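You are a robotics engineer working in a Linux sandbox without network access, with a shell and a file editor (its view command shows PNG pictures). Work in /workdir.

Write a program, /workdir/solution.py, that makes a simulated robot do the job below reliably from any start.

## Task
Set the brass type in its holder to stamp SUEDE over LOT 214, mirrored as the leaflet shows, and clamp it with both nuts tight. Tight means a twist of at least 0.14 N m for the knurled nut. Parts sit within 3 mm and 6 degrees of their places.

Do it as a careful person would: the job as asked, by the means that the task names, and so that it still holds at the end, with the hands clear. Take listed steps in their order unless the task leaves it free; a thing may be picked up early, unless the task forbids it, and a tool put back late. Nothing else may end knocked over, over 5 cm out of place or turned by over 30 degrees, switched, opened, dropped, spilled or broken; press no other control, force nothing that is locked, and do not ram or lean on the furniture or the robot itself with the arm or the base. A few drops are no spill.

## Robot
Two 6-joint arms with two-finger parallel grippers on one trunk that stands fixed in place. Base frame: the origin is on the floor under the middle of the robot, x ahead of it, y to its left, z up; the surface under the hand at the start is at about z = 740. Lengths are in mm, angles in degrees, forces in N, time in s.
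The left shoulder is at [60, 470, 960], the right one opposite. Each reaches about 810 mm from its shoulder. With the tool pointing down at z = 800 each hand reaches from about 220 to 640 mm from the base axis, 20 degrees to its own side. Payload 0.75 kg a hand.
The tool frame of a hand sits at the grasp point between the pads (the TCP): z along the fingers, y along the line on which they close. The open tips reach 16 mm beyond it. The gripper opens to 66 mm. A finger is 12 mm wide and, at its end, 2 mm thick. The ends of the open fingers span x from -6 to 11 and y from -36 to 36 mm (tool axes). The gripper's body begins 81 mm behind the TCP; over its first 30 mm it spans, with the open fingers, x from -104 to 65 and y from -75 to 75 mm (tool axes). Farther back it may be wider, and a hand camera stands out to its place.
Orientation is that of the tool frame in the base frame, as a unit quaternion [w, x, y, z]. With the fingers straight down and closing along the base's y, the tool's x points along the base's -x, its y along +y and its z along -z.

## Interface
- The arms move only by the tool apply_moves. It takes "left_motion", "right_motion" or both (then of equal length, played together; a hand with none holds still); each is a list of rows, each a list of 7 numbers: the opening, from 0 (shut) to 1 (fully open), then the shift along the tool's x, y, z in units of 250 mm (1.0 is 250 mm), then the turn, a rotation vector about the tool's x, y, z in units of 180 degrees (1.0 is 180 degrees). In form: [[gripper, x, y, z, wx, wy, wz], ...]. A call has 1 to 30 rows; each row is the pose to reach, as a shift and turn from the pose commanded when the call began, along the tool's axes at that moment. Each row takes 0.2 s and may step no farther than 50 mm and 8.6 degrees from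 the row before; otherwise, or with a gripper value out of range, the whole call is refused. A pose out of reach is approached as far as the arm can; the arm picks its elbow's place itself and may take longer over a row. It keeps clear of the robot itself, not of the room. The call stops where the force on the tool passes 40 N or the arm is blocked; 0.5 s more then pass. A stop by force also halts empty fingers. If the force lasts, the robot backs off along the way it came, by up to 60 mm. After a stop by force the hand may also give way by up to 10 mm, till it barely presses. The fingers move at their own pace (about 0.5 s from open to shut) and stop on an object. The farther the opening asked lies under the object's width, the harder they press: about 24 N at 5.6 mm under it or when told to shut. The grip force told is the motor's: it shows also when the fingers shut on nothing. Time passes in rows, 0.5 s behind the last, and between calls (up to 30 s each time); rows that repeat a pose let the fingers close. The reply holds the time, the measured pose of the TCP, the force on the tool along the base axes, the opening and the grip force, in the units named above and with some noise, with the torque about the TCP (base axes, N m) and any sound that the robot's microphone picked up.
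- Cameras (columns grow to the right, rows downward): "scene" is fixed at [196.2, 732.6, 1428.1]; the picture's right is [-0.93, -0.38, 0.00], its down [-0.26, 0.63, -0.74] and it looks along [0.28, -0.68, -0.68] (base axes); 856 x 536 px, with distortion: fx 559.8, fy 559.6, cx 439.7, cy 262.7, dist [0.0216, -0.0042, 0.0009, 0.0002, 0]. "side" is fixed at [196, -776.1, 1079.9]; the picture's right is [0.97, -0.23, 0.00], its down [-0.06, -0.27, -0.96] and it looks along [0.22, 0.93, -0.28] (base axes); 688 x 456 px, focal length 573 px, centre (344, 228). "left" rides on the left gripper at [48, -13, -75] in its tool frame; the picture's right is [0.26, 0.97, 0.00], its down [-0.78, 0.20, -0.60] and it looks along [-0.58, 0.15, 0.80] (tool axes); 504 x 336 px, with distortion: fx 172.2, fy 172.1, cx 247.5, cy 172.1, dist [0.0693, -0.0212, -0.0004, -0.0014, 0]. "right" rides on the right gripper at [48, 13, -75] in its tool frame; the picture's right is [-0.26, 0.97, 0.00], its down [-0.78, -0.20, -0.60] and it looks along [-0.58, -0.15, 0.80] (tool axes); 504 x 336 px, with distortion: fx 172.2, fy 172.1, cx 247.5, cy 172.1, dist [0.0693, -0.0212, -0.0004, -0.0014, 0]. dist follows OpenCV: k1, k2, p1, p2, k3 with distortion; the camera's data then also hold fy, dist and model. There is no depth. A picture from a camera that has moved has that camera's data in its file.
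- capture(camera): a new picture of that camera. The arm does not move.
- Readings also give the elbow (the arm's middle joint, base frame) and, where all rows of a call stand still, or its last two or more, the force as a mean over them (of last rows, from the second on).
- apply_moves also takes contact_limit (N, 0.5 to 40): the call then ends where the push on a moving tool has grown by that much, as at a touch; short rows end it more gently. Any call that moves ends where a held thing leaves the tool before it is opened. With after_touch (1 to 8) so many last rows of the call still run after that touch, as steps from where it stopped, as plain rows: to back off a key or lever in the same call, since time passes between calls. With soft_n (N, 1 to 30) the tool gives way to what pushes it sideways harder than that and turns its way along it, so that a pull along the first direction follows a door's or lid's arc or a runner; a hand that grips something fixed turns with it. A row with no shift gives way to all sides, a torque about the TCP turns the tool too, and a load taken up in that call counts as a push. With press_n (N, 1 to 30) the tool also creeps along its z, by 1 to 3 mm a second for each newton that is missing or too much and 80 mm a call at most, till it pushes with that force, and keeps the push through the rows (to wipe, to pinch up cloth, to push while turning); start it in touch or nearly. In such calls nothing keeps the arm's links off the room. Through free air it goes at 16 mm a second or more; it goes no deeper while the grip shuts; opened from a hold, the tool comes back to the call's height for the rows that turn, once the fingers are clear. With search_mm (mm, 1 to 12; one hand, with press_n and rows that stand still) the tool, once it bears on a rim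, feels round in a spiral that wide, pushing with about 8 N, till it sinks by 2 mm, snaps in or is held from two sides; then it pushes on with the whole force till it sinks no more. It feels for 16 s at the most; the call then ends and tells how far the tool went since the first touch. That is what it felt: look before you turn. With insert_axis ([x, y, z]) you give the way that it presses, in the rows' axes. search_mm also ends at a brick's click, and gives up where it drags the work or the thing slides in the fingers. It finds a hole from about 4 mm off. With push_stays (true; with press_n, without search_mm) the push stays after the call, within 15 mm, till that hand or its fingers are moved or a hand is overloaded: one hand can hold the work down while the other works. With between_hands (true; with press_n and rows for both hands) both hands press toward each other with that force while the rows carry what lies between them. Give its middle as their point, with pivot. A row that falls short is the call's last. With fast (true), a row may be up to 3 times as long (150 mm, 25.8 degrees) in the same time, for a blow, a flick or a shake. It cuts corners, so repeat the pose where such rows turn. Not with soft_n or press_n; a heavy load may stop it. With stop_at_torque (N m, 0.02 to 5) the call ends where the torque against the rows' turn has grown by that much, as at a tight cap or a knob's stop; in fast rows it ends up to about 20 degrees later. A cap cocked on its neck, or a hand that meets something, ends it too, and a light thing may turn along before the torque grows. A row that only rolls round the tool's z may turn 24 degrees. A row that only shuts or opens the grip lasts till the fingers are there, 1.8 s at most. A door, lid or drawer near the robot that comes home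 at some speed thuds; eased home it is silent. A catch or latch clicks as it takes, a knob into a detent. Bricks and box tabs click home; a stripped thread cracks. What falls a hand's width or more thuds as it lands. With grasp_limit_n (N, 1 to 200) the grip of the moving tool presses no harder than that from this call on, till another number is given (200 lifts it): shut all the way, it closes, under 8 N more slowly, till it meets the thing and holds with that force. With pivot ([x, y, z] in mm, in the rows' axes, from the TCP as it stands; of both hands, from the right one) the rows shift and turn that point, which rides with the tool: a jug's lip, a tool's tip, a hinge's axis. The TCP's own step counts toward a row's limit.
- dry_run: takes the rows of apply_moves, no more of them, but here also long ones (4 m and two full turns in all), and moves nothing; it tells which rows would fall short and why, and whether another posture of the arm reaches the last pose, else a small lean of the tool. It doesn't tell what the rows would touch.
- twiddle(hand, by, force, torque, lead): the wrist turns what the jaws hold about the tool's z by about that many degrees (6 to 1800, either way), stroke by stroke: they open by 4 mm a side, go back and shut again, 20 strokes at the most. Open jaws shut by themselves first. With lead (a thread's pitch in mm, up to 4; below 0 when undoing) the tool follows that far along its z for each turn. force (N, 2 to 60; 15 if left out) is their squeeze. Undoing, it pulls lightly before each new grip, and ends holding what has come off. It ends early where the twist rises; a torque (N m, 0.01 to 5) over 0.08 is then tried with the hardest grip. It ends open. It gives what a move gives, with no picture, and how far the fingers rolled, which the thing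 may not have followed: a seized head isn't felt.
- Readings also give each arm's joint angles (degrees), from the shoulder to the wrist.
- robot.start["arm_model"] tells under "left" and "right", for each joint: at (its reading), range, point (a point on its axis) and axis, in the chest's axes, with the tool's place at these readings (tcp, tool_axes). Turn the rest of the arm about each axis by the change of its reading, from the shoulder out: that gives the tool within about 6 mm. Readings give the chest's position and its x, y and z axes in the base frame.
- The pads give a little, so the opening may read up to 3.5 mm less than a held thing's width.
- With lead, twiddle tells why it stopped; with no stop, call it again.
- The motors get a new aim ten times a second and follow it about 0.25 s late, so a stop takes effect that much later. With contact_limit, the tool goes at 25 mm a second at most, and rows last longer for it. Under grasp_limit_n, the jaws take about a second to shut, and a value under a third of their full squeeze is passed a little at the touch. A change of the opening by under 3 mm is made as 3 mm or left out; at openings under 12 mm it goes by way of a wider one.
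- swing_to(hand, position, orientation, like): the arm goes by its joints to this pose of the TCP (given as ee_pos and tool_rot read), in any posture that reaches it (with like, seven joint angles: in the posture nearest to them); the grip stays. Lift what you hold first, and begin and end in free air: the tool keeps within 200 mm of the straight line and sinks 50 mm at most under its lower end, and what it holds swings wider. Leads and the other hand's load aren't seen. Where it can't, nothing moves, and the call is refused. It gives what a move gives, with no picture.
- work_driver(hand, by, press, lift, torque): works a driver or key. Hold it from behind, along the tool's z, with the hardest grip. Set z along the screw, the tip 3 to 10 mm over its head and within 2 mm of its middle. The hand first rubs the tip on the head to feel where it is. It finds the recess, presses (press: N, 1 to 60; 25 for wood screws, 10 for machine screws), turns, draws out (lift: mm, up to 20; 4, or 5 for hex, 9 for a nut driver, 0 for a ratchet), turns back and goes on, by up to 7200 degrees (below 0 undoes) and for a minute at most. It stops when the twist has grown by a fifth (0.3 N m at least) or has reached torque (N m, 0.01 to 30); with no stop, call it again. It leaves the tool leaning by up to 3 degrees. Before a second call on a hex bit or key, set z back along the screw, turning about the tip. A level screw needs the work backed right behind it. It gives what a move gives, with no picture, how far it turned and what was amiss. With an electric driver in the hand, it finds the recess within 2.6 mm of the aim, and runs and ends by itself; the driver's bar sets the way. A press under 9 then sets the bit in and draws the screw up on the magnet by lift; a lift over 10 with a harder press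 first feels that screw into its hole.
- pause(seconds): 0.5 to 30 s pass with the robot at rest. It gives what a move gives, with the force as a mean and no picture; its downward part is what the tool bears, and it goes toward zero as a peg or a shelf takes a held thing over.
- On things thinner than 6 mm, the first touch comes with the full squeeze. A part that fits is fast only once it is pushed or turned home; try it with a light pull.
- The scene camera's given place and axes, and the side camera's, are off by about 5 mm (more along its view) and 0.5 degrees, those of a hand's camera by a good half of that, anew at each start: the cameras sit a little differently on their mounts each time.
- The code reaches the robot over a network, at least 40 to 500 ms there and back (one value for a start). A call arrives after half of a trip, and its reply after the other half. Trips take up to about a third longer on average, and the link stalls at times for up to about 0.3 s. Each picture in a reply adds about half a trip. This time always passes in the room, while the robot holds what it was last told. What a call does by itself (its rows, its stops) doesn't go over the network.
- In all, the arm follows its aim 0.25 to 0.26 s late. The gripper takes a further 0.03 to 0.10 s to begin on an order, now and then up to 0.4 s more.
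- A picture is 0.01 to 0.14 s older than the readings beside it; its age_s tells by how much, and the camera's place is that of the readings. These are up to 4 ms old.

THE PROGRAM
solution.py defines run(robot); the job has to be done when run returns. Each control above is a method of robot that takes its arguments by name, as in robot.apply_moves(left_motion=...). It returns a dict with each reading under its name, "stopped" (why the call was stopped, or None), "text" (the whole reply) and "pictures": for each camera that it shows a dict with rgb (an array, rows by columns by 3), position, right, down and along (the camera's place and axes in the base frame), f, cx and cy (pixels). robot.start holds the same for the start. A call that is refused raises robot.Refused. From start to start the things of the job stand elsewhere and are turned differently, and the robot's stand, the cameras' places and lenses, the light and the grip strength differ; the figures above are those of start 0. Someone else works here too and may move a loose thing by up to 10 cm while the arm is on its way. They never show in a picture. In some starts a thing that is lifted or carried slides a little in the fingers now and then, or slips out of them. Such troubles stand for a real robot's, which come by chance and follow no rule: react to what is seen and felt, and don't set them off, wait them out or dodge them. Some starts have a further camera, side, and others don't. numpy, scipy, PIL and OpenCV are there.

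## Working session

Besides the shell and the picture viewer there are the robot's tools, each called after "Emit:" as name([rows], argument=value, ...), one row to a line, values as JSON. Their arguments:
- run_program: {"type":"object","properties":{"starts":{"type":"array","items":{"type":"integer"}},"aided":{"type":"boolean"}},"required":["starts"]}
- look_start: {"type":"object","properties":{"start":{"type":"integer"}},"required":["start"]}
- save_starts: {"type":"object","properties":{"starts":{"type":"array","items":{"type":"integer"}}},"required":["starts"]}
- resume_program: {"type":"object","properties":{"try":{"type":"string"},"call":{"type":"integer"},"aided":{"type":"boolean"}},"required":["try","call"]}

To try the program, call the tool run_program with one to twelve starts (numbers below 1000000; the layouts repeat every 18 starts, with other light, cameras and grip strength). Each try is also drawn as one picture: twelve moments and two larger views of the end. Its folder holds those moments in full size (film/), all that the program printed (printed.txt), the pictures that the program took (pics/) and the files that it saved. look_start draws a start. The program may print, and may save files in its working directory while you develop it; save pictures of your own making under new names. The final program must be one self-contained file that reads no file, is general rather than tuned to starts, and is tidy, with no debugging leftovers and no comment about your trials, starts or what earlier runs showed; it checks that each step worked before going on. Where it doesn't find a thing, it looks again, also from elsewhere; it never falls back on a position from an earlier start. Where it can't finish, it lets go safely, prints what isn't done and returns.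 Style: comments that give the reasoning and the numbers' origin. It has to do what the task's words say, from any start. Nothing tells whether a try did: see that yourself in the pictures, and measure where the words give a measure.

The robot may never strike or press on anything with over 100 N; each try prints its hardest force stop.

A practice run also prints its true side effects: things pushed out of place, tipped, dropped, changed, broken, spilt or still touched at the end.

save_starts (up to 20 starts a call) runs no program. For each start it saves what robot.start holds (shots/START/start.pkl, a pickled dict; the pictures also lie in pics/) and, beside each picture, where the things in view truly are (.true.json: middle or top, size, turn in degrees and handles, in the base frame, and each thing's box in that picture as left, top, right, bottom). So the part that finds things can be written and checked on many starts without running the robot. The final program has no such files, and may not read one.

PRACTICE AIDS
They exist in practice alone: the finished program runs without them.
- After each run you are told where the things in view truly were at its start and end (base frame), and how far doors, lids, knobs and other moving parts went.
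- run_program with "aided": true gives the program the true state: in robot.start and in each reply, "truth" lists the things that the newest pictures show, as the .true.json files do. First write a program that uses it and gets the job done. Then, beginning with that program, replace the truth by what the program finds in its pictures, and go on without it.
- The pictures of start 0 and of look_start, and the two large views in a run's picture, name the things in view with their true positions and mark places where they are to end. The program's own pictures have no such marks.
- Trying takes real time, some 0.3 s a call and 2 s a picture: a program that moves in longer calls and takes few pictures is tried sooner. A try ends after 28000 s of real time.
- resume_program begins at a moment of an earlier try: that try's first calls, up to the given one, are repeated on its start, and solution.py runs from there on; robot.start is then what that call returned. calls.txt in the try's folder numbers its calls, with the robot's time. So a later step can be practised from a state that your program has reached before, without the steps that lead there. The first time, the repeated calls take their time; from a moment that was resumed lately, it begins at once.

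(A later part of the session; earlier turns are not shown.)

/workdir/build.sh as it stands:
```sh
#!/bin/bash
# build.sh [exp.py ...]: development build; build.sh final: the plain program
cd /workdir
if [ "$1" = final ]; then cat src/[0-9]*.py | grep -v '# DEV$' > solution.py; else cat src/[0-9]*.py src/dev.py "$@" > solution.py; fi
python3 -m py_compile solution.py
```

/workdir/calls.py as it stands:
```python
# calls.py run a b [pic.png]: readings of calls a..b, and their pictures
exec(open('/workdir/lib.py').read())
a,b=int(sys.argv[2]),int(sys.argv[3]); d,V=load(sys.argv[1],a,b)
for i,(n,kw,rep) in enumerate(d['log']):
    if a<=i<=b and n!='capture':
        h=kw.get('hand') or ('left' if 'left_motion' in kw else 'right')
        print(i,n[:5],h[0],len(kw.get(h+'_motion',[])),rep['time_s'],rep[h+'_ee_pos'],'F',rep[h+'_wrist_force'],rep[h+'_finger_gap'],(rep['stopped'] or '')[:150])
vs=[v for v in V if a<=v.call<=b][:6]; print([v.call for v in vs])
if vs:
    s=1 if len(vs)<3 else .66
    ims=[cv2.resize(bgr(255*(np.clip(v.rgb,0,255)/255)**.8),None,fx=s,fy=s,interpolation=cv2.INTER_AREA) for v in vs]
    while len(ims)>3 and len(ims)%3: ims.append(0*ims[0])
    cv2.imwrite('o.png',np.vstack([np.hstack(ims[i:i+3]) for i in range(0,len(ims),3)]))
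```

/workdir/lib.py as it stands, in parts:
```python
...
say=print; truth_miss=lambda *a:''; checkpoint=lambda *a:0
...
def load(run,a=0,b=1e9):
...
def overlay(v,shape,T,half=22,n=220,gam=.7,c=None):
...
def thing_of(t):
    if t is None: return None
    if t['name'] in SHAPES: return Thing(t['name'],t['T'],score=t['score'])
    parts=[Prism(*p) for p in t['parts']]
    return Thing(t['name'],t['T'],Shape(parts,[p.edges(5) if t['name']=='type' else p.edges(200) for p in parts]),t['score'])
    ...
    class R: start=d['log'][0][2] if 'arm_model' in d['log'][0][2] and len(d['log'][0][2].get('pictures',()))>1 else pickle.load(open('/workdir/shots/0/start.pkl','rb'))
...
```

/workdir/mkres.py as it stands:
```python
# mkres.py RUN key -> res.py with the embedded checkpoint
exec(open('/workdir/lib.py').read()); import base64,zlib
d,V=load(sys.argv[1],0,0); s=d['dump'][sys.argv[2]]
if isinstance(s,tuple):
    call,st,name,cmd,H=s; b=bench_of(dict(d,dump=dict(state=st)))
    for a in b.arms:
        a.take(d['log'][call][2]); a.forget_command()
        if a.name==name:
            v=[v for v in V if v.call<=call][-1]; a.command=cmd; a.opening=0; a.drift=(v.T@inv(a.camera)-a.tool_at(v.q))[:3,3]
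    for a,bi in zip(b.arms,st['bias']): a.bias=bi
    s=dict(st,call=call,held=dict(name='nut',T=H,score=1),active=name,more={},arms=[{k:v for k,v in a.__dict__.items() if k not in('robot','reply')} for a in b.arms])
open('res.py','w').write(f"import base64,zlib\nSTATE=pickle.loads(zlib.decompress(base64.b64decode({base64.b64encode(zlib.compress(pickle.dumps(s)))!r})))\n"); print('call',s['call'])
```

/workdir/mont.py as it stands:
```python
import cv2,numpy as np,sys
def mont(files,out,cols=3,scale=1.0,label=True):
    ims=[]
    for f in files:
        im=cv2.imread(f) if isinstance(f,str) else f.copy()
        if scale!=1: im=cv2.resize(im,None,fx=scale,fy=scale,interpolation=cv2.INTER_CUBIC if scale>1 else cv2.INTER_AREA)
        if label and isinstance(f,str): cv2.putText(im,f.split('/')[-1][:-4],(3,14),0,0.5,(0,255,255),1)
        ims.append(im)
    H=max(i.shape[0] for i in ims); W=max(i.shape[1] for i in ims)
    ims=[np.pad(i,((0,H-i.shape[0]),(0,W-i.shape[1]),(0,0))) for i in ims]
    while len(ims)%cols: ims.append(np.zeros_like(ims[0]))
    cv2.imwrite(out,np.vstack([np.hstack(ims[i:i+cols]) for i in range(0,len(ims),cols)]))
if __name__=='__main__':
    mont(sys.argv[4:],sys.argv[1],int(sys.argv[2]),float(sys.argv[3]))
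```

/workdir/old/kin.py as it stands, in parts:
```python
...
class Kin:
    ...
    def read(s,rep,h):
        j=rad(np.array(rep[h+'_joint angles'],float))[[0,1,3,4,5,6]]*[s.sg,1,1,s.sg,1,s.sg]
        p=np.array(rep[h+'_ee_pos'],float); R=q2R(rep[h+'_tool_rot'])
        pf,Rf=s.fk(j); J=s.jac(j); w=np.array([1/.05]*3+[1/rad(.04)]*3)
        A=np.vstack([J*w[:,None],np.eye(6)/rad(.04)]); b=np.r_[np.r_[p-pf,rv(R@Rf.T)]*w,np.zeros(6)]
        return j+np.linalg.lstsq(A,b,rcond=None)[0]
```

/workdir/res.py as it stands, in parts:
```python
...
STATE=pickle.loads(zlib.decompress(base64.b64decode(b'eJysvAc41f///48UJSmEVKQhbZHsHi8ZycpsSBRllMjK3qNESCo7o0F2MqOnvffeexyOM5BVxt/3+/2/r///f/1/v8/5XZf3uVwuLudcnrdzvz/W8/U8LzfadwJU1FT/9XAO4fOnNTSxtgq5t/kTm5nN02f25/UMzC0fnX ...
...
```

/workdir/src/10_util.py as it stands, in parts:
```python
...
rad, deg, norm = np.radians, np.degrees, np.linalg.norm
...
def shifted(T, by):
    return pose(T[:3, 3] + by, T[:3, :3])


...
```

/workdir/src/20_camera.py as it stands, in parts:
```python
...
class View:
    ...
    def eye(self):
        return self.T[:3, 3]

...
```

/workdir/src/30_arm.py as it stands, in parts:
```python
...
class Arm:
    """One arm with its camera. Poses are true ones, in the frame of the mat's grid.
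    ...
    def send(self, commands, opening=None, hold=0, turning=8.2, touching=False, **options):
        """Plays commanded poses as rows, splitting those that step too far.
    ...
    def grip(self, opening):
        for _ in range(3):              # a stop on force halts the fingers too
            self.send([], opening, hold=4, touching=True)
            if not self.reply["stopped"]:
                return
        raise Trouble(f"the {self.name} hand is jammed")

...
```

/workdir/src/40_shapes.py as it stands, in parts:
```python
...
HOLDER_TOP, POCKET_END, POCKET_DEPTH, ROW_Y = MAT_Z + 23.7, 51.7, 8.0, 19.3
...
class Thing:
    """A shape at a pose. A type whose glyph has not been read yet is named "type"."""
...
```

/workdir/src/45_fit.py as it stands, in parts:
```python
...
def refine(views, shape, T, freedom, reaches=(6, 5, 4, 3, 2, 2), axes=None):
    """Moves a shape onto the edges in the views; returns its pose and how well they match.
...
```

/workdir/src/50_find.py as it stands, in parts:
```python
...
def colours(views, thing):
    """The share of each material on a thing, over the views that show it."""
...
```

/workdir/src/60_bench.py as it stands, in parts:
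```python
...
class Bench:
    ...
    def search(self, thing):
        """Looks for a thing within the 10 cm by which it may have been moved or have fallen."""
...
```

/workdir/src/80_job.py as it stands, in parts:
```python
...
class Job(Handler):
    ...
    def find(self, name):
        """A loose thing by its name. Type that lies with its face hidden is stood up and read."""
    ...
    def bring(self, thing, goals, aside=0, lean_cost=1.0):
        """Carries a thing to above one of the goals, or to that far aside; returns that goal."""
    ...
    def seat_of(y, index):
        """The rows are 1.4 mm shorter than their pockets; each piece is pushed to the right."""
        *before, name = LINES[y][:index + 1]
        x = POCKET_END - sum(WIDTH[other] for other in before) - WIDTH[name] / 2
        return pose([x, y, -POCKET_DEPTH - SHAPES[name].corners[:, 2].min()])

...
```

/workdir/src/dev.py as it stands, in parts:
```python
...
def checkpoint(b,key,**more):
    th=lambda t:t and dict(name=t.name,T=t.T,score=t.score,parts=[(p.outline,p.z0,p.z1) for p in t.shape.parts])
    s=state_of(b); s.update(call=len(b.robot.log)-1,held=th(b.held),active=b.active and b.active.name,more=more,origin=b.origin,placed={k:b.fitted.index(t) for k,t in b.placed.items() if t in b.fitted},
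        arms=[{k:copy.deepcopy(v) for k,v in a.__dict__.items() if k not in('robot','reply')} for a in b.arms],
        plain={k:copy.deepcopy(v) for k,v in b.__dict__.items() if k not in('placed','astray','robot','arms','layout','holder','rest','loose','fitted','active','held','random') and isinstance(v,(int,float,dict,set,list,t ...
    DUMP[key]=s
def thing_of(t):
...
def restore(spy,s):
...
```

```bash
cd /workdir; python3 summ.py 045 | cut -c1-190; grep -n "PIECE 2" -A22 runs/045_start3/say.txt | sed 's/  */ /g' | cut -c1-170
```

```text
== 045_start3 [908 2395s] Not done: setting the type, laying on the bar, tightening the first nut, tightening the second nut (no 2 was found).
   [86 226s] load S [ 0.02 -0.09 4.32] [ 0.03 -0.21 -0.1 ] 0.78 gap 14.8 true[ 0.29 -0.19 -1.78] yaw 1 tilt 1/1
    U | [113 288s] TROUBLE the left arm was stopped: out of reach
    U | [116 294s] TROUBLE the left hand does not come clear
    U | [119 301s] TROUBLE the left hand does not come clear
    U | [122 307s] TROUBLE the left hand does not come clear
    U | [125 313s] TROUBLE the left hand does not come clear
    U | [153 378s] TROUBLE the left arm was stopped: out of reach
    U | [156 385s] TROUBLE the left hand does not come clear
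    2 | [381 928s] TROUBLE the left arm was stopped: stopped in row 9 (left hand): the held thing left the tool; the commanded pose is now the measured one
    2 | [454 1128s] TROUBLE no 2 was found
    2 | [499 1243s] TROUBLE no 2 was found
    2 | [596 1519s] TROUBLE no 2 was found
    2 | [661 1692s] TROUBLE no 2 was found
    2 | [759 1976s] TROUBLE no 2 was found
    2 | [840 2208s] TROUBLE no 2 was found
    2 | [905 2385s] TROUBLE no 2 was found
   min scores: load 0.41 holder 0.67 nut - | spots 100 grasps 15 overs 11 strokes 0
== 045_start6 [1049 2669s] Not done: tightening the second nut (the nut is not where it was expected).
    S | [98 268s] TROUBLE the type is not where it was expected
   [374 919s] load 4 [ 0. -0.14 2.65] [ 0.04 0.03 -0.06] 0.62 gap 15.0 true[-0.05 0.36 1.19] yaw 1 tilt 0/5
   laying on the bar | [432 1058s] TROUBLE the left arm was stopped: stopped in row 10 (left hand): the held thing left the tool; the commanded pose is now the measured one
   [445 1086s]   bar [-260.03  -51.06   -9.06 -123.19   39.3   -10.77] 0.47 true[ 3.86 -4.64  1.07] yaw 0 tilt 1/
   laying on the bar | [448 1098s] TROUBLE the bar is not where it was expected
   [460 1123s]   bar [-270.59  -58.27  -11.42 -133.73   32.08  -10.88] 0.52 true[-2.77  6.28 -0.18] yaw 0 tilt 2/
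   [480 1172s]   bar [ 83.44  -2.33  15.48 -80.53  -0.44  17.97] 0.31 true[-1.15 -8.52 -0.92] yaw -1 tilt 2/180
   [509 1242s]   bar [ 80.96   0.63  17.75 -83.02   2.26  16.22] 0.44 true[-0.2  -7.61 -0.66] yaw -1 tilt 3/180
   [539 1313s]   bar [ 77.54   0.34  18.33 -86.46   0.79  17.16] 0.7 true[ 0.25 -0.28  0.06] yaw -0 tilt 1/180
   [553 1342s]   bar [ 82.2    0.25   3.55 -81.8    0.45   3.27] 0.63 true[ 0.86 -0.38 -0.26] yaw -0 tilt 1/180
   [579 1429s] load nut [0. 0.34 2.08] [-0.01 -0.01 -0.01] 0.4 gap 19.4 true[ 0.62 -0.52 -1.92] yaw -51 tilt 0/2
   s] twists [0. 0. 0.03 0.11 0.11 0.2 0.23 0.19 0.24 0.34 0.3 0.36] 19.6
   tightening the se | [872 1962s] TROUBLE the nut is not where it was expected
   tightening the se | [914 2108s] TROUBLE the nut is not where it was expected
   tightening the se | [937 2204s] TROUBLE the nut is not where it was expected
   tightening the se | [958 2294s] TROUBLE the nut is not where it was expected
   tightening the se | [980 2386s] TROUBLE the nut is not where it was expected
   tightening the se | [1001 2474s] TROUBLE the nut is not where it was expected
   tightening the se | [1023 2563s] TROUBLE the nut is not where it was expected
   tightening the se | [1046 2660s] TROUBLE the nut is not where it was expected
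   min scores: load 0.40 holder 0.50 nut 0.40 | spots 53 grasps 24 overs 17 strokes 25
== 045_start8 [758 1454s] 
   [405 893s]   bar [ 81.58   0.18   3.02 -82.42   0.27   3.26] 0.53 true[-0.68  0.32 -0.31] yaw -0 tilt 1/0
   sts [0.03 0.06 0.05 0.11 0.12 0.19 0.12 0.16 0.22 0.24 0.31 0.41] 19.6
   s [ 0.03 0.09 0.03 0.04 0.02 -0.01 0.11 0.14 0.08 0.17 0.22 0.37] 19.3
   min scores: load 0.28 holder 0.54 nut 0.45 | spots 32 grasps 20 overs 19 strokes 14
== 045_start10 [772 1473s] 
   [97 216s] load S [ 0. -0.14 1.86] [-0.07 -0.08 -0.03] 0.7 gap 15.1 true[-0.44 -1.17 -1.94] yaw -0 tilt 0/0
    L | [204 442s] TROUBLE the L is not where it was expected
   [457 986s]   bar [ 81.46   0.25   3.07 -82.53   0.11   2.48] 0.4 true[-0.31 -0.36 -0.43] yaw -0 tilt 0/0
   ists [0.11 0.12 0.14 0.12 0.14 0.1 0.09 0.05 0.11 0.23 0.26 0.23] 19.4
   sts [0.03 0.08 0.08 0.05 0.05 0.03 0.05 0.09 0.25 0.21 0.22 0.32] 19.4
   min scores: load 0.34 holder 0.52 nut 0.40 | spots 34 grasps 22 overs 16 strokes 14
210:[374 913s] PIECE 2
211-[376 916s] confirm 2 [0.02 0.07 0. ] 0.97 True true[ 0.12 0.3 -0.03] yaw 0 tilt 0/0
212-[379 925s] grasp 2 left lean 15 width 16.0 gap 14.8 final True [0.18 0.66 0.66]
213-[380 925s] load 2 [ 0.09 -0.08 -0.04] [ 0.2 0.1 -0.08] 0.76 gap 14.8 true[0.09 0.18 0.13] yaw 0 tilt 0/0
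214-[381 928s] TROUBLE the left arm was stopped: stopped in row 9 (left hand): the held thing left the tool; the commanded pose is now the measured one
215-[400 975s] spot type [347.21 -71.38] None
216:[400 975s] PIECE 2
217-[422 1025s] spot type [ 447.29 -323.53] False
218-[422 1025s] spot type [381.29 102.47] False
219-[422 1025s] spot type [ 353.29 -155.53] False
220-[431 1053s] spot type [ 461.29 -155.53] None
221-[440 1084s] spot type [ 433.29 -239.53] None
222-[445 1100s] spot type [487.29 156.47] ('7', array([480.33, 162.08, 762.92]), 0, 0.97)
223-[454 1128s] spot type [395.29 336.47] None
224-[454 1128s] TROUBLE no 2 was found
225:[456 1134s] PIECE 2
226-[482 1193s] spot type [479.29 164.47] ('7', array([480.28, 162.15, 762.95]), 0, 0.97)
227-[482 1193s] spot type [ 447.29 -321.53] False
228-[482 1193s] spot type [383.29 104.47] False
229-[482 1193s] spot type [ 353.29 -155.53] False
230-[491 1220s] spot type [393.29 326.47] None
231-[499 1243s] spot type [493.29 126.47] None
232-[499 1243s] TROUBLE no 2 was found
233:[501 1248s] PIECE 2
234-[523 1296s] spot type [ 447.29 -321.53] False
235-[523 1296s] spot type [381.29 104.47] False
236-[523 1296s] spot type [ 353.29 -155.53] False
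237-[527 1309s] spot type [475.29 166.47] ('7', array([480.29, 162.05, 762.99]), 0, 0.97)
238-[535 1331s] spot type [489.29 130.47] None
239-[543 1358s] spot type [393.29 190.47] None
240-[552 1388s] spot type [ 407.29 -323.53] None
241-[561 1414s] spot type [393.29 332.47] None
242-[569 1435s] spot type [493.29 402.47] None
243-[579 1467s] spot type [531.29 402.47] None
244-[587 1491s] spot type [393.29 278.47] None
245-[596 1519s] spot type [ 443.29 -219.53] None
246-[596 1519s] TROUBLE no 2 was found
247:[598 1523s] PIECE 2
248-[619 1567s] spot type [ 445.29 -323.53] False
249-[619 1567s] spot type [389.29 98.47] False
250-[619 1567s] spot type [ 351.29 -155.53] False
251-[627 1588s] spot type [493.29 162.47] ('7', array([480.33, 162.14, 762.84]), 0, 0.97)
252-[635 1612s] spot type [487.29 128.47] None
253-[643 1636s] spot type [525.29 402.47] None
254-[652 1662s] spot type [411.29 130.47] None
255-[661 1692s] spot type [395.29 308.47] None
256-[661 1692s] TROUBLE no 2 was found
257:[663 1697s] PIECE 2
258-[691 1764s] spot type [ 445.29 -325.53] ('B', array([ 446.57, -323.39, 762.91]), 0, 0.96)
259-[691 1764s] spot type [ 353.29 -153.53] False
260-[696 1778s] spot type [479.29 162.47] ('7', array([480.31, 162.09, 763.01]), 0, 0.94)
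261-[696 1778s] spot type [383.29 98.47] False
262-[705 1804s] spot type [ 441.29 -219.53] None
263-[714 1834s] spot type [419.29 404.47] None
264-[722 1858s] spot type [493.29 126.47] None
265-[730 1879s] spot type [479.29 384.47] None
266-[740 1912s] spot type [ 463.29 -155.53] None
267-[749 1941s] spot type [391.29 328.47] None
268-[759 1976s] spot type [ 429.29 -275.53] None
269-[759 1976s] TROUBLE no 2 was found
270:[761 1981s] PIECE 2
271-[782 2025s] spot type [ 447.29 -321.53] False
272-[782 2025s] spot type [481.29 164.47] False
273-[782 2025s] spot type [381.29 102.47] False
274-[782 2025s] spot type [ 353.29 -155.53] False
275-[790 2054s] spot type [527.29 400.47] None
276-[798 2076s] spot type [391.29 230.47] None
277-[807 2107s] spot type [475.29 402.47] None
278-[815 2133s] spot type [435.29 400.47] None
279-[824 2162s] spot type [ 543.29 -157.53] None
280-[832 2185s] spot type [ 491.29 -141.53] None
281-[840 2208s] spot type [ 431.29 -269.53] None
282-[840 2208s] TROUBLE no 2 was found
283:[842 2213s] PIECE 2
284-[867 2269s] spot type [479.29 166.47] ('7', array([480.21, 161.87, 762.97]), 0, 0.98)
285-[867 2269s] spot type [ 353.29 -151.53] False
286-[872 2282s] spot type [ 447.29 -321.53] ('B', array([ 446.43, -323.25, 762.99]), 0, 0.96)
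287-[872 2282s] spot type [381.29 104.47] False
288-[881 2308s] spot type [523.29 400.47] None
289-[889 2334s] spot type [443.29 400.47] None
290-[897 2359s] spot type [487.29 404.47] None
291-[905 2385s] spot type [497.29 128.47] None
292-[905 2385s] TROUBLE no 2 was found
293-[908 2395s] END cpu 191 MB 414
```

```bash
cd /workdir && python3 calls.py 045_start3 375 388 | cut -c1-150; python3 - <<'E'
exec(open('/workdir/lib.py').read())
d=pickle.load(open('runs/045_start3/log.pkl','rb'))
print(np.array(d['log'][381][1]['left_motion'])*[66,250,250,250,180,180,180]); print(d['log'][381][2]['text'][-400:])
for i in range(379,392):
    th=d['log'][i][2].get('truth')
    if th:
        th=th['things'] if isinstance(th,dict) else th
        print(i,[(t['centre'],t['tilt']) for t in th if 'type' in t['name'] and t['centre'][0]<372 and abs(t['centre'][1]+80)<100])
print(d['dump']['piece9']['layout']['low'],d['dump']['off'])
E
```

```text
375 apply l 9 916.5 [362.2, -45.1, 810.2] F [2.1, -1.5, -1.1] 27.7 
377 apply l 12 920.5 [363.0, -51.9, 768.9] F [-7.5, 14.6, 4.4] 27.7 
378 apply l 8 923.0 [364.1, -52.2, 765.9] F [-10.7, 19.7, 3.0] 27.7 
379 apply l 4 924.8 [364.1, -52.6, 766.2] F [-11.3, 19.0, 3.4] 14.8 
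381 apply l 9 928.2 [364.1, -52.4, 822.1] F [5.6, -9.0, 1.1] 0.0 stopped in row 9 (left hand): the held thing left the tool; the commanded pose is now
382 apply l 4 930.6 [363.9, -52.2, 821.7] F [4.9, -8.5, 1.4] 8.0 
383 apply l 5 932.7 [363.2, -45.6, 850.6] F [9.9, -18.5, -3.9] 8.0 
384 swing l 0 933.8 [363.6, -44.1, 849.5] F [1.6, -2.0, -0.4] 8.0 
385 apply l 8 936.3 [411.9, -24.0, 819.6] F [8.6, -10.2, 0.5] 66.1 
387 apply l 10 939.8 [317.3, -82.9, 824.9] F [-0.4, 1.4, -1.7] 66.1 
[376, 380, 386, 388]
[[  0.   -14.22   4.98 -25.57  -0.97  -2.45   0.11]
 [  0.   -16.42   5.22 -36.35  -1.01  -2.45   0.07]
 [  0.   -18.62   5.5  -47.1   -1.04  -2.43   0.02]
 [  0.   -20.82   5.75 -57.85  -1.08  -2.43  -0.04]
 [  0.   -23.     6.   -68.6   -1.12  -2.43  -0.09]
 [  0.   -25.2    6.28 -79.38  -1.13  -2.41  -0.14]
 [  0.   -25.2    6.28 -79.38  -1.13  -2.41  -0.14]
 [  0.   -25.2    6.28 -79.38  -1.13  -2.41  -0.14]
 [  0.   -17.55   4.05 -64.35  -0.52  -0.95  -0.09]]

right_grip_force: 0.2
right_joint angles: [19.4, -19.1, 0.0, 134.6, 1.4, 60.9, 19.7]
right_elbow: [20.0, -484.0, 1263.0]
left joints allow a turn about the tool's z of: [150.0, -190.0]
chest position: [-0.1, -0.0, 959.9]
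chest axes: [[1.0, 0.0, 0.0], [0.0, 1.0, 0.0], [0.0, 0.0, 1.0]]
heard: thud
stopped in row 9 (left hand): the held thing left the tool; the commanded pose is now the measured one
379 [([365.0, -52.0, 753.0], 0)]
380 [([365.0, -52.0, 753.0], 0)]
381 [([96.0, -140.0, 59.0], 121)]
382 [([104.0, -139.0, 54.0], 99)]
383 [([104.0, -139.0, 54.0], 99)]
384 [([104.0, -139.0, 54.0], 99)]
385 [([104.0, -139.0, 54.0], 99)]
386 [([104.0, -139.0, 54.0], 99)]
387 [([104.0, -139.0, 54.0], 99)]
388 [([104.0, -139.0, 54.0], 99)]
389 [([104.0, -139.0, 54.0], 99)]
390 [([104.0, -139.0, 54.0], 99)]
391 [([104.0, -139.0, 54.0], 99)]
[ 293.29 -367.53] [-18.1  -19.69   0.  ]
```

View /workdir/o.png

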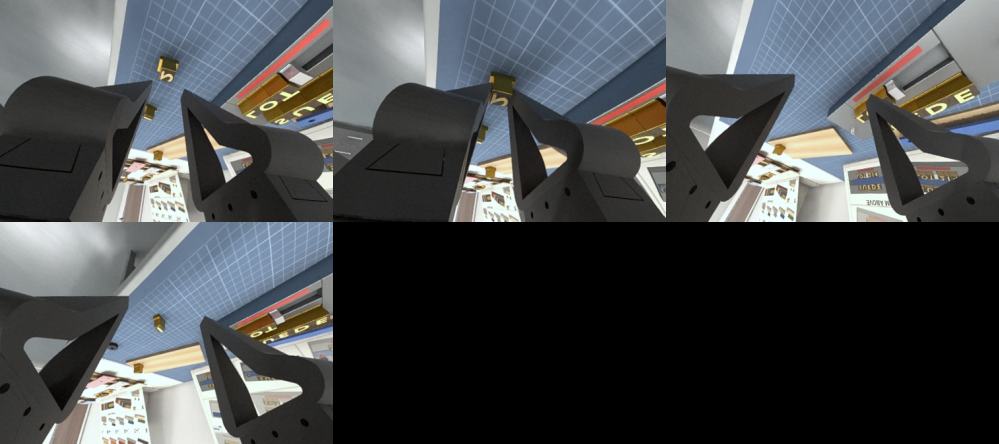

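```bash
cd /workdir && cat > m60.py <<'E'
exec(open('/workdir/lib.py').read())
import os,re
def things(rep):
    th=rep.get('truth') or []
    return th['things'] if isinstance(th,dict) else th
for f in sorted(glob.glob('runs/0[3-9]*/log.pkl')):
    if int(f[5:8])<int(sys.argv[1]): continue
    try: d=pickle.load(open(f,'rb'))
    except Exception: continue
    for i,(n,kw,rep) in enumerate(d['log']):
        if 'left the tool' in (rep.get('stopped') or ''):
            h='left' if 'left_motion' in kw else 'right'
            j=i-1
            while d['log'][j][0]=='capture': j-=1
            p0=np.array(d['log'][j][2][h+'_ee_pos']); p1=np.array(rep[h+'_ee_pos'])
            A,B=things(d['log'][i-1][2]),things(d['log'][min(i+2,len(d['log'])-1)][2])
            w,x,y,z=rep[h+'_tool_rot']; R=Rotation.from_quat([x,y,z,w]).as_matrix()
            mv=[(t['name'],t['centre'],t['tilt']) for t in B if all(norm(np.array(t['centre'])-u['centre'])>2 for u in A) and 'centre' in t]
            print(f[5:-8],i,re.search(r'row \d+',rep['stopped']).group(),'of',len(kw[h+'_motion']),p0,p1,'tz',R[:,2],'tx',R[:,0],'grip',d['log'][j][2][h+'_grip_force'],mv[:2], 'thud' in rep['text'])
E
python3 m60.py 35 | sed 's/  */ /g' | cut -c1-250
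```

```text
035_start7 460 row 4 of 9 [336.2 204.9 798.8] [335.5 205.7 802.1] tz [-0.05 -0.04 -1. ] tx [-1. -0.01 0.05] grip 32.1 [('clamp bar', [400.0, 203.0, 767.0], 0)] False
036_start1 190 row 9 of 9 [447.3 265. 768.6] [448.9 264. 822.6] tz [-0.02 -0.03 -1. ] tx [-0.42 -0.91 0.04] grip 33.0 [('brass type', [415.0, 215.0, 751.0], 90)] False
036_start1 315 row 8 of 9 [661.8 394.5 766.7] [661.7 394.2 819.5] tz [ 0.19 -0.08 -0.98] tx [-0.13 -0.99 0.05] grip 32.9 [('brass type', [738.0, 337.0, 750.0], 99)] False
042_start1 113 row 8 of 9 [349.9 20.2 769. ] [350.2 20.8 825.3] tz [-0.05 -0. -1. ] tx [-0.07 1. 0. ] grip 32.8 [('brass type', [392.0, 14.0, 750.0], 90)] False
042_start1 272 row 7 of 8 [414.1 -9.3 776.7] [414.4 -10.5 822.5] tz [ 0.2 -0.07 -0.98] tx [ 0.96 -0.2 0.21] grip 32.9 [('brass type', [367.0, 8.0, 747.0], 90)] False
042_start5 470 row 6 of 9 [356.1 317.4 766.4] [357.9 318.8 817.9] tz [ 0.11 -0.07 -0.99] tx [ 0.52 -0.84 0.12] grip 32.2 [('brass type', [366.0, 318.0, 753.0], 0)] False
043_start17 614 row 3 of 4 [500. -7.2 795.3] [500.3 -6.1 800.1] tz [ 0.11 0.19 -0.97] tx [-0.35 -0.91 -0.22] grip 0.0 [] False
045_start3 381 row 9 of 9 [364.1 -52.6 766.2] [364.1 -52.4 822.1] tz [ 0.08 -0.23 -0.97] tx [-0.2 0.95 -0.24] grip 33.1 [('brass type', [104.0, -139.0, 54.0], 99)] True
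045_start6 432 row 10 of 30 [459.5 327.3 815.8] [476.3 264.5 831.1] tz [ 0.04 0.08 -1. ] tx [-0.64 0.77 0.04] grip 32.7 [('clamp bar', [460.0, 268.0, 752.0], 180)] False
```

```bash
cd /workdir && cat > exp31.py <<'E'
def main(spy):
    b=restore(spy,STATE); grip=Arm.grip
    def soft(self,opening):
        if opening==0: self.send([],0,hold=7,touching=True,grasp_limit_n=LIMIT); say('grip',self.gap,self.reply[self.name+'_grip_force'])
        else: grip(self,opening)
    Arm.grip=soft
    seat=b.seat_of(-ROW_Y,4)
    try: b.bring(b.find('2'),[shifted(seat,-5*X)],-X)
    except Trouble as e: say('TROUBLE',e)
    spy.pause(seconds=1)
E
python3 mkres.py 045_start3 piece9 && echo "LIMIT=9" >> res.py && ./build.sh res.py exp31.py; grep -n "nut" runs/045_start6/say.txt | grep -v "False\|load\|slide" | sed 's/  */ /g' | cut -c1-150 | awk 'NR<8 || /spot|confirm|TROUB/' | head -40
```

```text
call 842
2:[52 123s] spot nut [ 579.7 -141.75] ('nut', array([ 579.78, -140.6 , 744.48]), 0, np.float64(0.43))
3:[61 150s] spot nut [433.7 192.25] ('nut', array([434.52, 190.91, 750.76]), 90, np.float64(0.45))
307:[553 1342s] STEP tightening the first nut
308:[556 1368s] confirm nut [ 0.14 0.08 -0. ] 0.45 True true[0.18 0.03 0.48] yaw -50 tilt 0/0
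313:[569 1402s] confirm nut [0.44 0.67 0.01] 0.48 True true[-0.06 -0.43 0.51] yaw -50 tilt 0/0
314:[571 1406s] confirm nut [0.12 0.13 0. ] 0.56 True true[ 0.06 -0.3 0.51] yaw -47 tilt 0/0
315:[574 1415s] grasp nut right lean 15 width 22.0 gap 19.4 final True [ 0.9 -0.33 0.31]
409:[867 1928s] confirm nut [-1.09 5.11 0.01] 0.73 True true[-0.31 4.57 0.77] yaw 85 tilt 88/90
410:[870 1949s] confirm nut [0.78 9.33 0. ] 0.68 True true[ 0.46 13.9 0.77] yaw 85 tilt 89/90
412:[872 1962s] TROUBLE the nut is not where it was expected
413:[889 2001s] spot nut [433.7 192.25] ('nut', array([434.34, 191. , 750.75]), 90, np.float64(0.42))
414:[897 2024s] spot nut [493.7 134.25] None
415:[906 2046s] spot nut [434.21 205.35] ('nut', array([435.14, 195.33, 750.97]), 69, np.float64(0.35))
416:[909 2074s] confirm nut [-1.19 5. 0. ] 0.72 True true[-0.59 4.56 0.76] yaw 86 tilt 92/90
417:[912 2094s] confirm nut [1.11 9.32 0. ] 0.68 True true[ 0.52 13.88 0.76] yaw 85 tilt 91/90
419:[914 2108s] TROUBLE the nut is not where it was expected
420:[929 2144s] spot nut [433.7 192.25] ('nut', array([434.26, 190.8 , 750.77]), 90, np.float64(0.47))
422:[932 2170s] confirm nut [-0.74 5.22 0. ] 0.72 True true[-0.23 4.58 0.78] yaw 85 tilt 92/90
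423:[935 2191s] confirm nut [1.13 9.33 0. ] 0.68 True true[ 0.89 13.91 0.78] yaw 85 tilt 90/90
425:[937 2204s] TROUBLE the nut is not where it was expected
426:[951 2239s] spot nut [435.7 192.25] ('nut', array([434.35, 190.78, 750.78]), 90, np.float64(0.52))
428:[953 2260s] confirm nut [-1.03 5.25 0. ] 0.72 True true[-0.43 4.59 0.78] yaw 85 tilt 92/90
429:[956 2281s] confirm nut [0.48 9.28 0. ] 0.68 True true[ 0.05 13.87 0.78] yaw 85 tilt 90/90
431:[958 2294s] TROUBLE the nut is not where it was expected
432:[973 2329s] spot nut [433.7 192.25] ('nut', array([433.99, 190.73, 750.78]), 90, np.float64(0.47))
435:[975 2352s] confirm nut [-0.49 5.39 0. ] 0.73 True true[-0.25 4.68 0.78] yaw 85 tilt 92/90
436:[978 2373s] confirm nut [0.92 9.28 0. ] 0.68 True true[ 0.68 13.96 0.79] yaw 85 tilt 91/90
438:[980 2386s] TROUBLE the nut is not where it was expected
439:[994 2418s] spot nut [433.7 192.25] ('nut', array([434.23, 190.87, 750.76]), 90, np.float64(0.43))
442:[996 2441s] confirm nut [-0.45 5.18 0. ] 0.71 True true[0.04 4.61 0.77] yaw 85 tilt 88/90
443:[999 2460s] confirm nut [0.6 9.31 0. ] 0.68 True true[ 0.64 13.92 0.77] yaw 85 tilt 89/90
445:[1001 2474s] TROUBLE the nut is not where it was expected
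446:[1015 2505s] spot nut [433.7 192.25] ('nut', array([434.72, 190.83, 750.8 ]), 90, np.float64(0.44))
448:[1017 2526s] confirm nut [-1.17 5.22 0. ] 0.72 True true[-0.19 4.61 0.8 ] yaw 85 tilt 89/90
449:[1020 2546s] confirm nut [1.32 9.48 0. ] 0.67 True true[ 1.13 14.08 0.8 ] yaw 85 tilt 90/90
451:[1023 2563s] TROUBLE the nut is not where it was expected
452:[1038 2600s] spot nut [433.7 192.25] ('nut', array([434.64, 190.63, 750.78]), 90, np.float64(0.46))
456:[1040 2621s] confirm nut [-1.35 5.41 0. ] 0.71 True true[-0.46 4.6 0.79] yaw 85 tilt 88/90
457:[1043 2642s] confirm nut [0.82 9.3 0. ] 0.68 True true[ 0.35 13.9 0.79] yaw 85 tilt 90/90
459:[1046 2660s] TROUBLE the nut is not where it was expected
```

Emit:
resume_program(try="045_start3", call=374, aided=true)

```text
start 3: the program ran to its end; ended at 922 s after 2 calls; force stops 0; side effects: none; picture: runs/046_start3/film.png
truly, at the start (base frame, mm): type holder middle [487.0, 6.0, 759.0], turned -83.0 degrees; brass type middle [538.0, -233.0, 763.0], turned 113.0 degrees; brass type middle [349.0, 345.0, 753.0], turned -76.0 degrees; brass type middle [335.0, -152.0, 753.0], turned 3.0 degrees; brass type middle [695.0, 227.0, 753.0], turned -82.0 degrees; brass type middle [673.0, 280.0, 753.0], turned -70.0 degrees; brass type middle [346.0, -218.0, 753.0], turned -136.0 degrees; brass type middle [362.0, 210.0, 753.0], turned -173.0 degrees; brass type middle [391.0, 51.0, 753.0], turned -100.0 degrees; spacer block middle [581.0, 303.0, 750.0], turned 161.0 degrees; brass type middle [365.0, -52.0, 753.0], turned -79.0 degrees; brass type middle [373.0, -136.0, 753.0], turned -99.0 degrees; brass type middle [404.0, 123.0, 753.0], turned -90.0 degrees; clamp bar middle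 [599.0, 59.0, 758.0], turned -98.0 degrees; knurled nut middle [455.0, 320.0, 754.0], turned -2.0 degrees; knurled nut middle [362.0, -269.0, 744.0], turned 53.0 degrees
truly, at the end (base frame, mm): type holder middle [487.0, 6.0, 759.0], turned -83.0 degrees; brass type middle [515.0, -32.0, 769.0], turned -83.0 degrees; brass type middle [512.0, -12.0, 769.0], turned -83.0 degrees; brass type middle [510.0, 8.0, 769.0], turned -83.0 degrees; brass type middle [507.0, 29.0, 769.0], turned -83.0 degrees; brass type middle [505.0, 50.0, 769.0], turned -83.0 degrees; brass type middle [477.0, -40.0, 769.0], turned -82.0 degrees; brass type middle [474.0, -23.0, 769.0], turned -82.0 degrees; brass type middle [472.0, -6.0, 769.0], turned -82.0 degrees; spacer block middle [471.0, 8.0, 766.0], turned 98.0 degrees; brass type middle [365.0, -52.0, 753.0], turned -79.0 degrees; brass type middle [373.0, -136.0, 753.0], turned -99.0 degrees; brass type middle [404.0, 123.0, 753.0], turned -90.0 degrees; clamp bar middle [599.0, 59.0, 758.0], turned -98.0 degrees; knurled nut middle [455.0, 320.0, 754.0], turned -2.0 degrees; knurled nut middle [362.0, -269.0, 744.0], turned 53.0 degrees
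```

```bash
cd /workdir && sed -i 's/^    DUMP\[key\]=s$/    DUMP.setdefault(key,s)/' src/dev.py && cat > m61.py <<'E'
exec(open('/workdir/lib.py').read()); import base64,zlib
d,V=load('045_start3',0,0); s=d['dump']['piece8']; late=d['dump']['piece9']
f=[f for f in d['dump']['follow'] if f['call']<=374 and f['arm']=='left'][-1]; v=[m for m in d['views'] if m['call']<=374][-1]
print(s['call'],f['call'],v['call'],v['arm'])
s=dict(s,fitted=late['fitted'],placed=late['placed'],loose=[t for t in s['loose'] if t['name']!='spacer'],active='left')
s['arms'][0].update(command=f['cmd'],bias=f['bias'],opening=24.)
open('res.py','w').write(f"import base64,zlib\nSTATE=pickle.loads(zlib.decompress(base64.b64decode({base64.b64encode(zlib.compress(pickle.dumps(s)))!r})))\n")
E
python3 m61.py && echo "LIMIT=9" >> res.py && ./build.sh res.py exp31.py
```

```text
357 373 374 left
```

Emit:
resume_program(try="045_start3", call=374, aided=true)

```text
start 3: the program ran to its end; ended at 941 s after 11 calls; force stops 0; side effects: ls two is still touched; picture: runs/047_start3/film.png
truly, at the start (base frame, mm): type holder middle [487.0, 6.0, 759.0], turned -83.0 degrees; brass type middle [538.0, -233.0, 763.0], turned 113.0 degrees; brass type middle [349.0, 345.0, 753.0], turned -76.0 degrees; brass type middle [335.0, -152.0, 753.0], turned 3.0 degrees; brass type middle [695.0, 227.0, 753.0], turned -82.0 degrees; brass type middle [673.0, 280.0, 753.0], turned -70.0 degrees; brass type middle [346.0, -218.0, 753.0], turned -136.0 degrees; brass type middle [362.0, 210.0, 753.0], turned -173.0 degrees; brass type middle [391.0, 51.0, 753.0], turned -100.0 degrees; spacer block middle [581.0, 303.0, 750.0], turned 161.0 degrees; brass type middle [365.0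, -52.0, 753.0], turned -79.0 degrees; brass type middle [373.0, -136.0, 753.0], turned -99.0 degrees; brass type middle [404.0, 123.0, 753.0], turned -90.0 degrees; clamp bar middle [599.0, 59.0, 758.0], turned -98.0 degrees; knurled nut middle [455.0, 320.0, 754.0], turned -2.0 degrees; knurled nut middle [362.0, -269.0, 744.0], turned 53.0 degrees
truly, at the end (base frame, mm): type holder middle [487.0, 6.0, 759.0], turned -83.0 degrees; brass type middle [515.0, -32.0, 769.0], turned -83.0 degrees; brass type middle [512.0, -12.0, 769.0], turned -83.0 degrees; brass type middle [510.0, 8.0, 769.0], turned -83.0 degrees; brass type middle [507.0, 29.0, 769.0], turned -83.0 degrees; brass type middle [505.0, 50.0, 769.0], turned -83.0 degrees; brass type middle [477.0, -40.0, 769.0], turned -82.0 degrees; brass type middle [474.0, -23.0, 769.0], turned -82.0 degrees; brass type middle [472.0, -6.0, 769.0], turned -82.0 degrees; spacer block middle [471.0, 8.0, 766.0], turned 98.0 degrees; brass type middle [468.0, 23.0, 808.0], turned -83.0 degrees; brass type middle [373.0, -136.0, 753.0], turned -99.0 degrees; brass type middle [404.0, 123.0, 753.0], turned -90.0 degrees; clamp bar middle [599.0, 59.0, 758.0], turned -98.0 degrees; knurled nut middle [455.0, 320.0, 754.0], turned -2.0 degrees; knurled nut middle [362.0, -269.0, 744.0], turned 53.0 degrees
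```

```bash
cd /workdir && cat runs/047_start3/say.txt | sed 's/  */ /g' | cut -c1-170; python3 calls.py 047_start3 1 11 | cut -c1-120
```

```text
[3 922s] confirm 2 [ 0.02 0.18 -0. ] 0.98 True true[-0.17 0.53 -0.04] yaw -2 tilt 0/0
[6 932s] grip 15.6 8.2
[6 932s] grasp 2 left lean 15 width 16.0 gap 15.6 final True [1.13 1.47 1.3 ]
[7 932s] load 2 [-0.22 -0.09 0. ] [ 0.01 0.05 -0.01] 0.77 gap 15.6 true[ 0.04 -0.23 0.03] yaw 1 tilt 0/0
[10 938s] slide [0.15 0.76 0.45 0.75 0.73 0.73] 0.76
[10 938s] load 2 [0.03 0.02 0. ] [0.01 0.02 0.02] 0.76 gap 15.6 true[-0.42 0.12 -0.36] yaw 1 tilt 0/0
[10 938s] holder [ 0.02 -0.08] -0.07 0.84 [True]
[11 940s] END cpu 1 MB 120
1 apply l 30 920.6 [362.5, -39.5, 808.7] F [13.5, -20.8, -4.3] 27.7 
2 apply l 4 922.3 [361.0, -39.1, 808.8] F [-2.0, 3.4, -0.8] 27.7 
4 apply l 12 926.2 [362.1, -45.3, 765.4] F [-8.8, 15.6, 3.9] 27.7 
5 apply l 8 928.7 [362.3, -47.3, 764.1] F [-10.8, 18.6, 3.6] 27.7 
6 apply l 7 932.1 [361.4, -48.4, 763.8] F [-9.2, 15.9, 3.0] 15.6 
8 apply l 9 935.3 [361.9, -48.9, 819.4] F [8.1, -14.7, -0.6] 15.6 
9 apply l 9 938.0 [467.0, 27.1, 818.7] F [0.5, -0.8, -1.2] 15.6 
11 pause r 0 940.5 [286.2, -386.0, 934.5] F [0.5, 0.4, 0.2] 65.7 
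[3, 7, 10]
```

```bash
cd /workdir && cat > m62.py <<'E'
exec(open('/workdir/lib.py').read())
d,V=load('045_start6',860,872); s=d['dump']['tightening the second nut']; t=[thing_of(t) for t in s['loose'] if t['name']=='nut'][0]
print(t.T); ims=[]
for v in V:
    print(v.call,v.eye-t.at)
    T,sc=refine([v],t.shape,t.T,(3,3,.3,2,2,6),axes=np.eye(3)); print((T-t.T)[:3,3],sc)
    fits=[refine([v],t.shape,shifted(t.T,[x,y,0]),(3,3,.3,2,2,6),axes=np.eye(3)) for x in (0,-7,7) for y in (0,-7,7)]
    for f in fits: print('  ',(f[0]-t.T)[:2,3],round(f[1],2),{k:round(x,2) for k,x in colours([v],Thing('nut',f[0])).items() if k in('steel','mat','wood')})
    B=max(fits,key=lambda f:f[1])[0]
    ims+=[overlay(v,t.shape,t.T,30,260),overlay(v,t.shape,B,30,260,c=t.at)]
cv2.imwrite('o.png',np.hstack(ims))
E
python3 m62.py | sed 's/np.float64//g'
```

```text
[[  0.    -0.97   0.24 434.52]
 [ -0.    -0.24  -0.97 190.91]
 [  1.    -0.    -0.   750.76]
 [  0.     0.     0.     1.  ]]
863 [ -37.43 -266.6   101.84]
[0. 0. 0.] 0.0
   [0. 0.] 0.0 {'mat': 0.0, 'steel': 0.0, 'wood': 0.0}
   [ 0. -7.] 0.0 {'mat': 0.0, 'steel': 0.0, 'wood': 0.0}
   [0. 7.] 0.0 {'mat': 0.0, 'steel': 0.0, 'wood': 0.0}
   [-7.  0.] 0.0 {'mat': 0.0, 'steel': 0.0, 'wood': 0.0}
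   [-7. -7.] 0.0 {'mat': 0.0, 'steel': 0.0, 'wood': 0.0}
   [-7.  7.] 0.0 {'mat': 0.0, 'steel': 0.0, 'wood': 0.0}
   [7. 0.] 0.0 {'mat': 0.0, 'steel': 0.0, 'wood': 0.0}
   [ 7. -7.] 0.0 {'mat': 0.0, 'steel': 0.0, 'wood': 0.0}
   [7. 7.] 0.0 {'mat': 0.0, 'steel': 0.0, 'wood': 0.0}
867 [  9.02  17.82 145.14]
[ 0.09 -1.04 -0.02] 0.4583416649607347
   [ 0.09 -1.04] 0.46 {'mat': (0.08), 'steel': (0.99), 'wood': (0.0)}
   [ 2.78 -9.65] 0.26 {'mat': (1.0), 'steel': (0.13), 'wood': (0.0)}
   [-1.09  5.11] 0.73 {'mat': (0.01), 'steel': (1.0), 'wood': (0.0)}
   [-6.62 -1.3 ] 0.35 {'mat': (0.39), 'steel': (0.77), 'wood': (0.0)}
   [ -6.44 -10.76] 0.24 {'mat': (0.94), 'steel': (0.13), 'wood': (0.0)}
   [-8.57  3.93] 0.52 {'mat': (0.49), 'steel': (0.64), 'wood': (0.0)}
   [6.52 1.15] 0.37 {'mat': (0.36), 'steel': (0.89), 'wood': (0.0)}
   [ 8.95 -7.8 ] 0.29 {'mat': (1.0), 'steel': (0.11), 'wood': (0.0)}
   [4.09 5.95] 0.73 {'mat': (0.08), 'steel': (0.97), 'wood': (0.0)}
870 [-14.31   8.12 148.03]
[ 0.84 -0.28 -0.01] 0.411457343464856
   [ 0.84 -0.28] 0.41 {'mat': (0.04), 'steel': (1.0), 'wood': (0.0)}
   [ 1.  -9.3] 0.3 {'mat': (0.96), 'steel': (0.4), 'wood': (0.0)}
   [-0.91  5.25] 0.71 {'mat': (0.02), 'steel': (0.99), 'wood': (0.0)}
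   [-7.13 -1.57] 0.42 {'mat': (0.46), 'steel': (0.75), 'wood': (0.0)}
   [ -5.73 -11.12] 0.34 {'mat': (0.99), 'steel': (0.23), 'wood': (0.0)}
   [-8.04  4.09] 0.61 {'mat': (0.48), 'steel': (0.72), 'wood': (0.0)}
   [7.86 1.12] 0.3 {'mat': (0.43), 'steel': (0.71), 'wood': (0.0)}
   [ 7.68 -8.18] 0.27 {'mat': (0.99), 'steel': (0.27), 'wood': (0.0)}
   [6.71 6.39] 0.68 {'mat': (0.25), 'steel': (0.85), 'wood': (0.0)}
872 [ 19.75 -30.97 134.03]
[ 0.48  0.28 -0.  ] 0.4122173242731879
   [0.48 0.28] 0.41 {'mat': (0.24), 'steel': (0.88), 'wood': (0.0)}
   [ 0.8  -7.22] 0.2 {'mat': (0.99), 'steel': (0.32), 'wood': (0.0)}
   [-2.19  7.79] 0.21 {'mat': (0.0), 'steel': (0.42), 'wood': (0.26)}
   [-5.98 -0.35] 0.23 {'mat': (0.41), 'steel': (0.79), 'wood': (0.0)}
   [-5.88 -5.74] 0.16 {'mat': (0.84), 'steel': (0.43), 'wood': (0.0)}
   [-7.91  8.95] 0.22 {'mat': (0.08), 'steel': (0.24), 'wood': (0.45)}
   [ 4.94 -0.57] 0.29 {'mat': (0.53), 'steel': (0.67), 'wood': (0.0)}
   [ 6.47 -7.86] 0.14 {'mat': (1.0), 'steel': (0.31), 'wood': (0.0)}
   [4.99 6.69] 0.18 {'mat': (0.07), 'steel': (0.64), 'wood': (0.08)}
```

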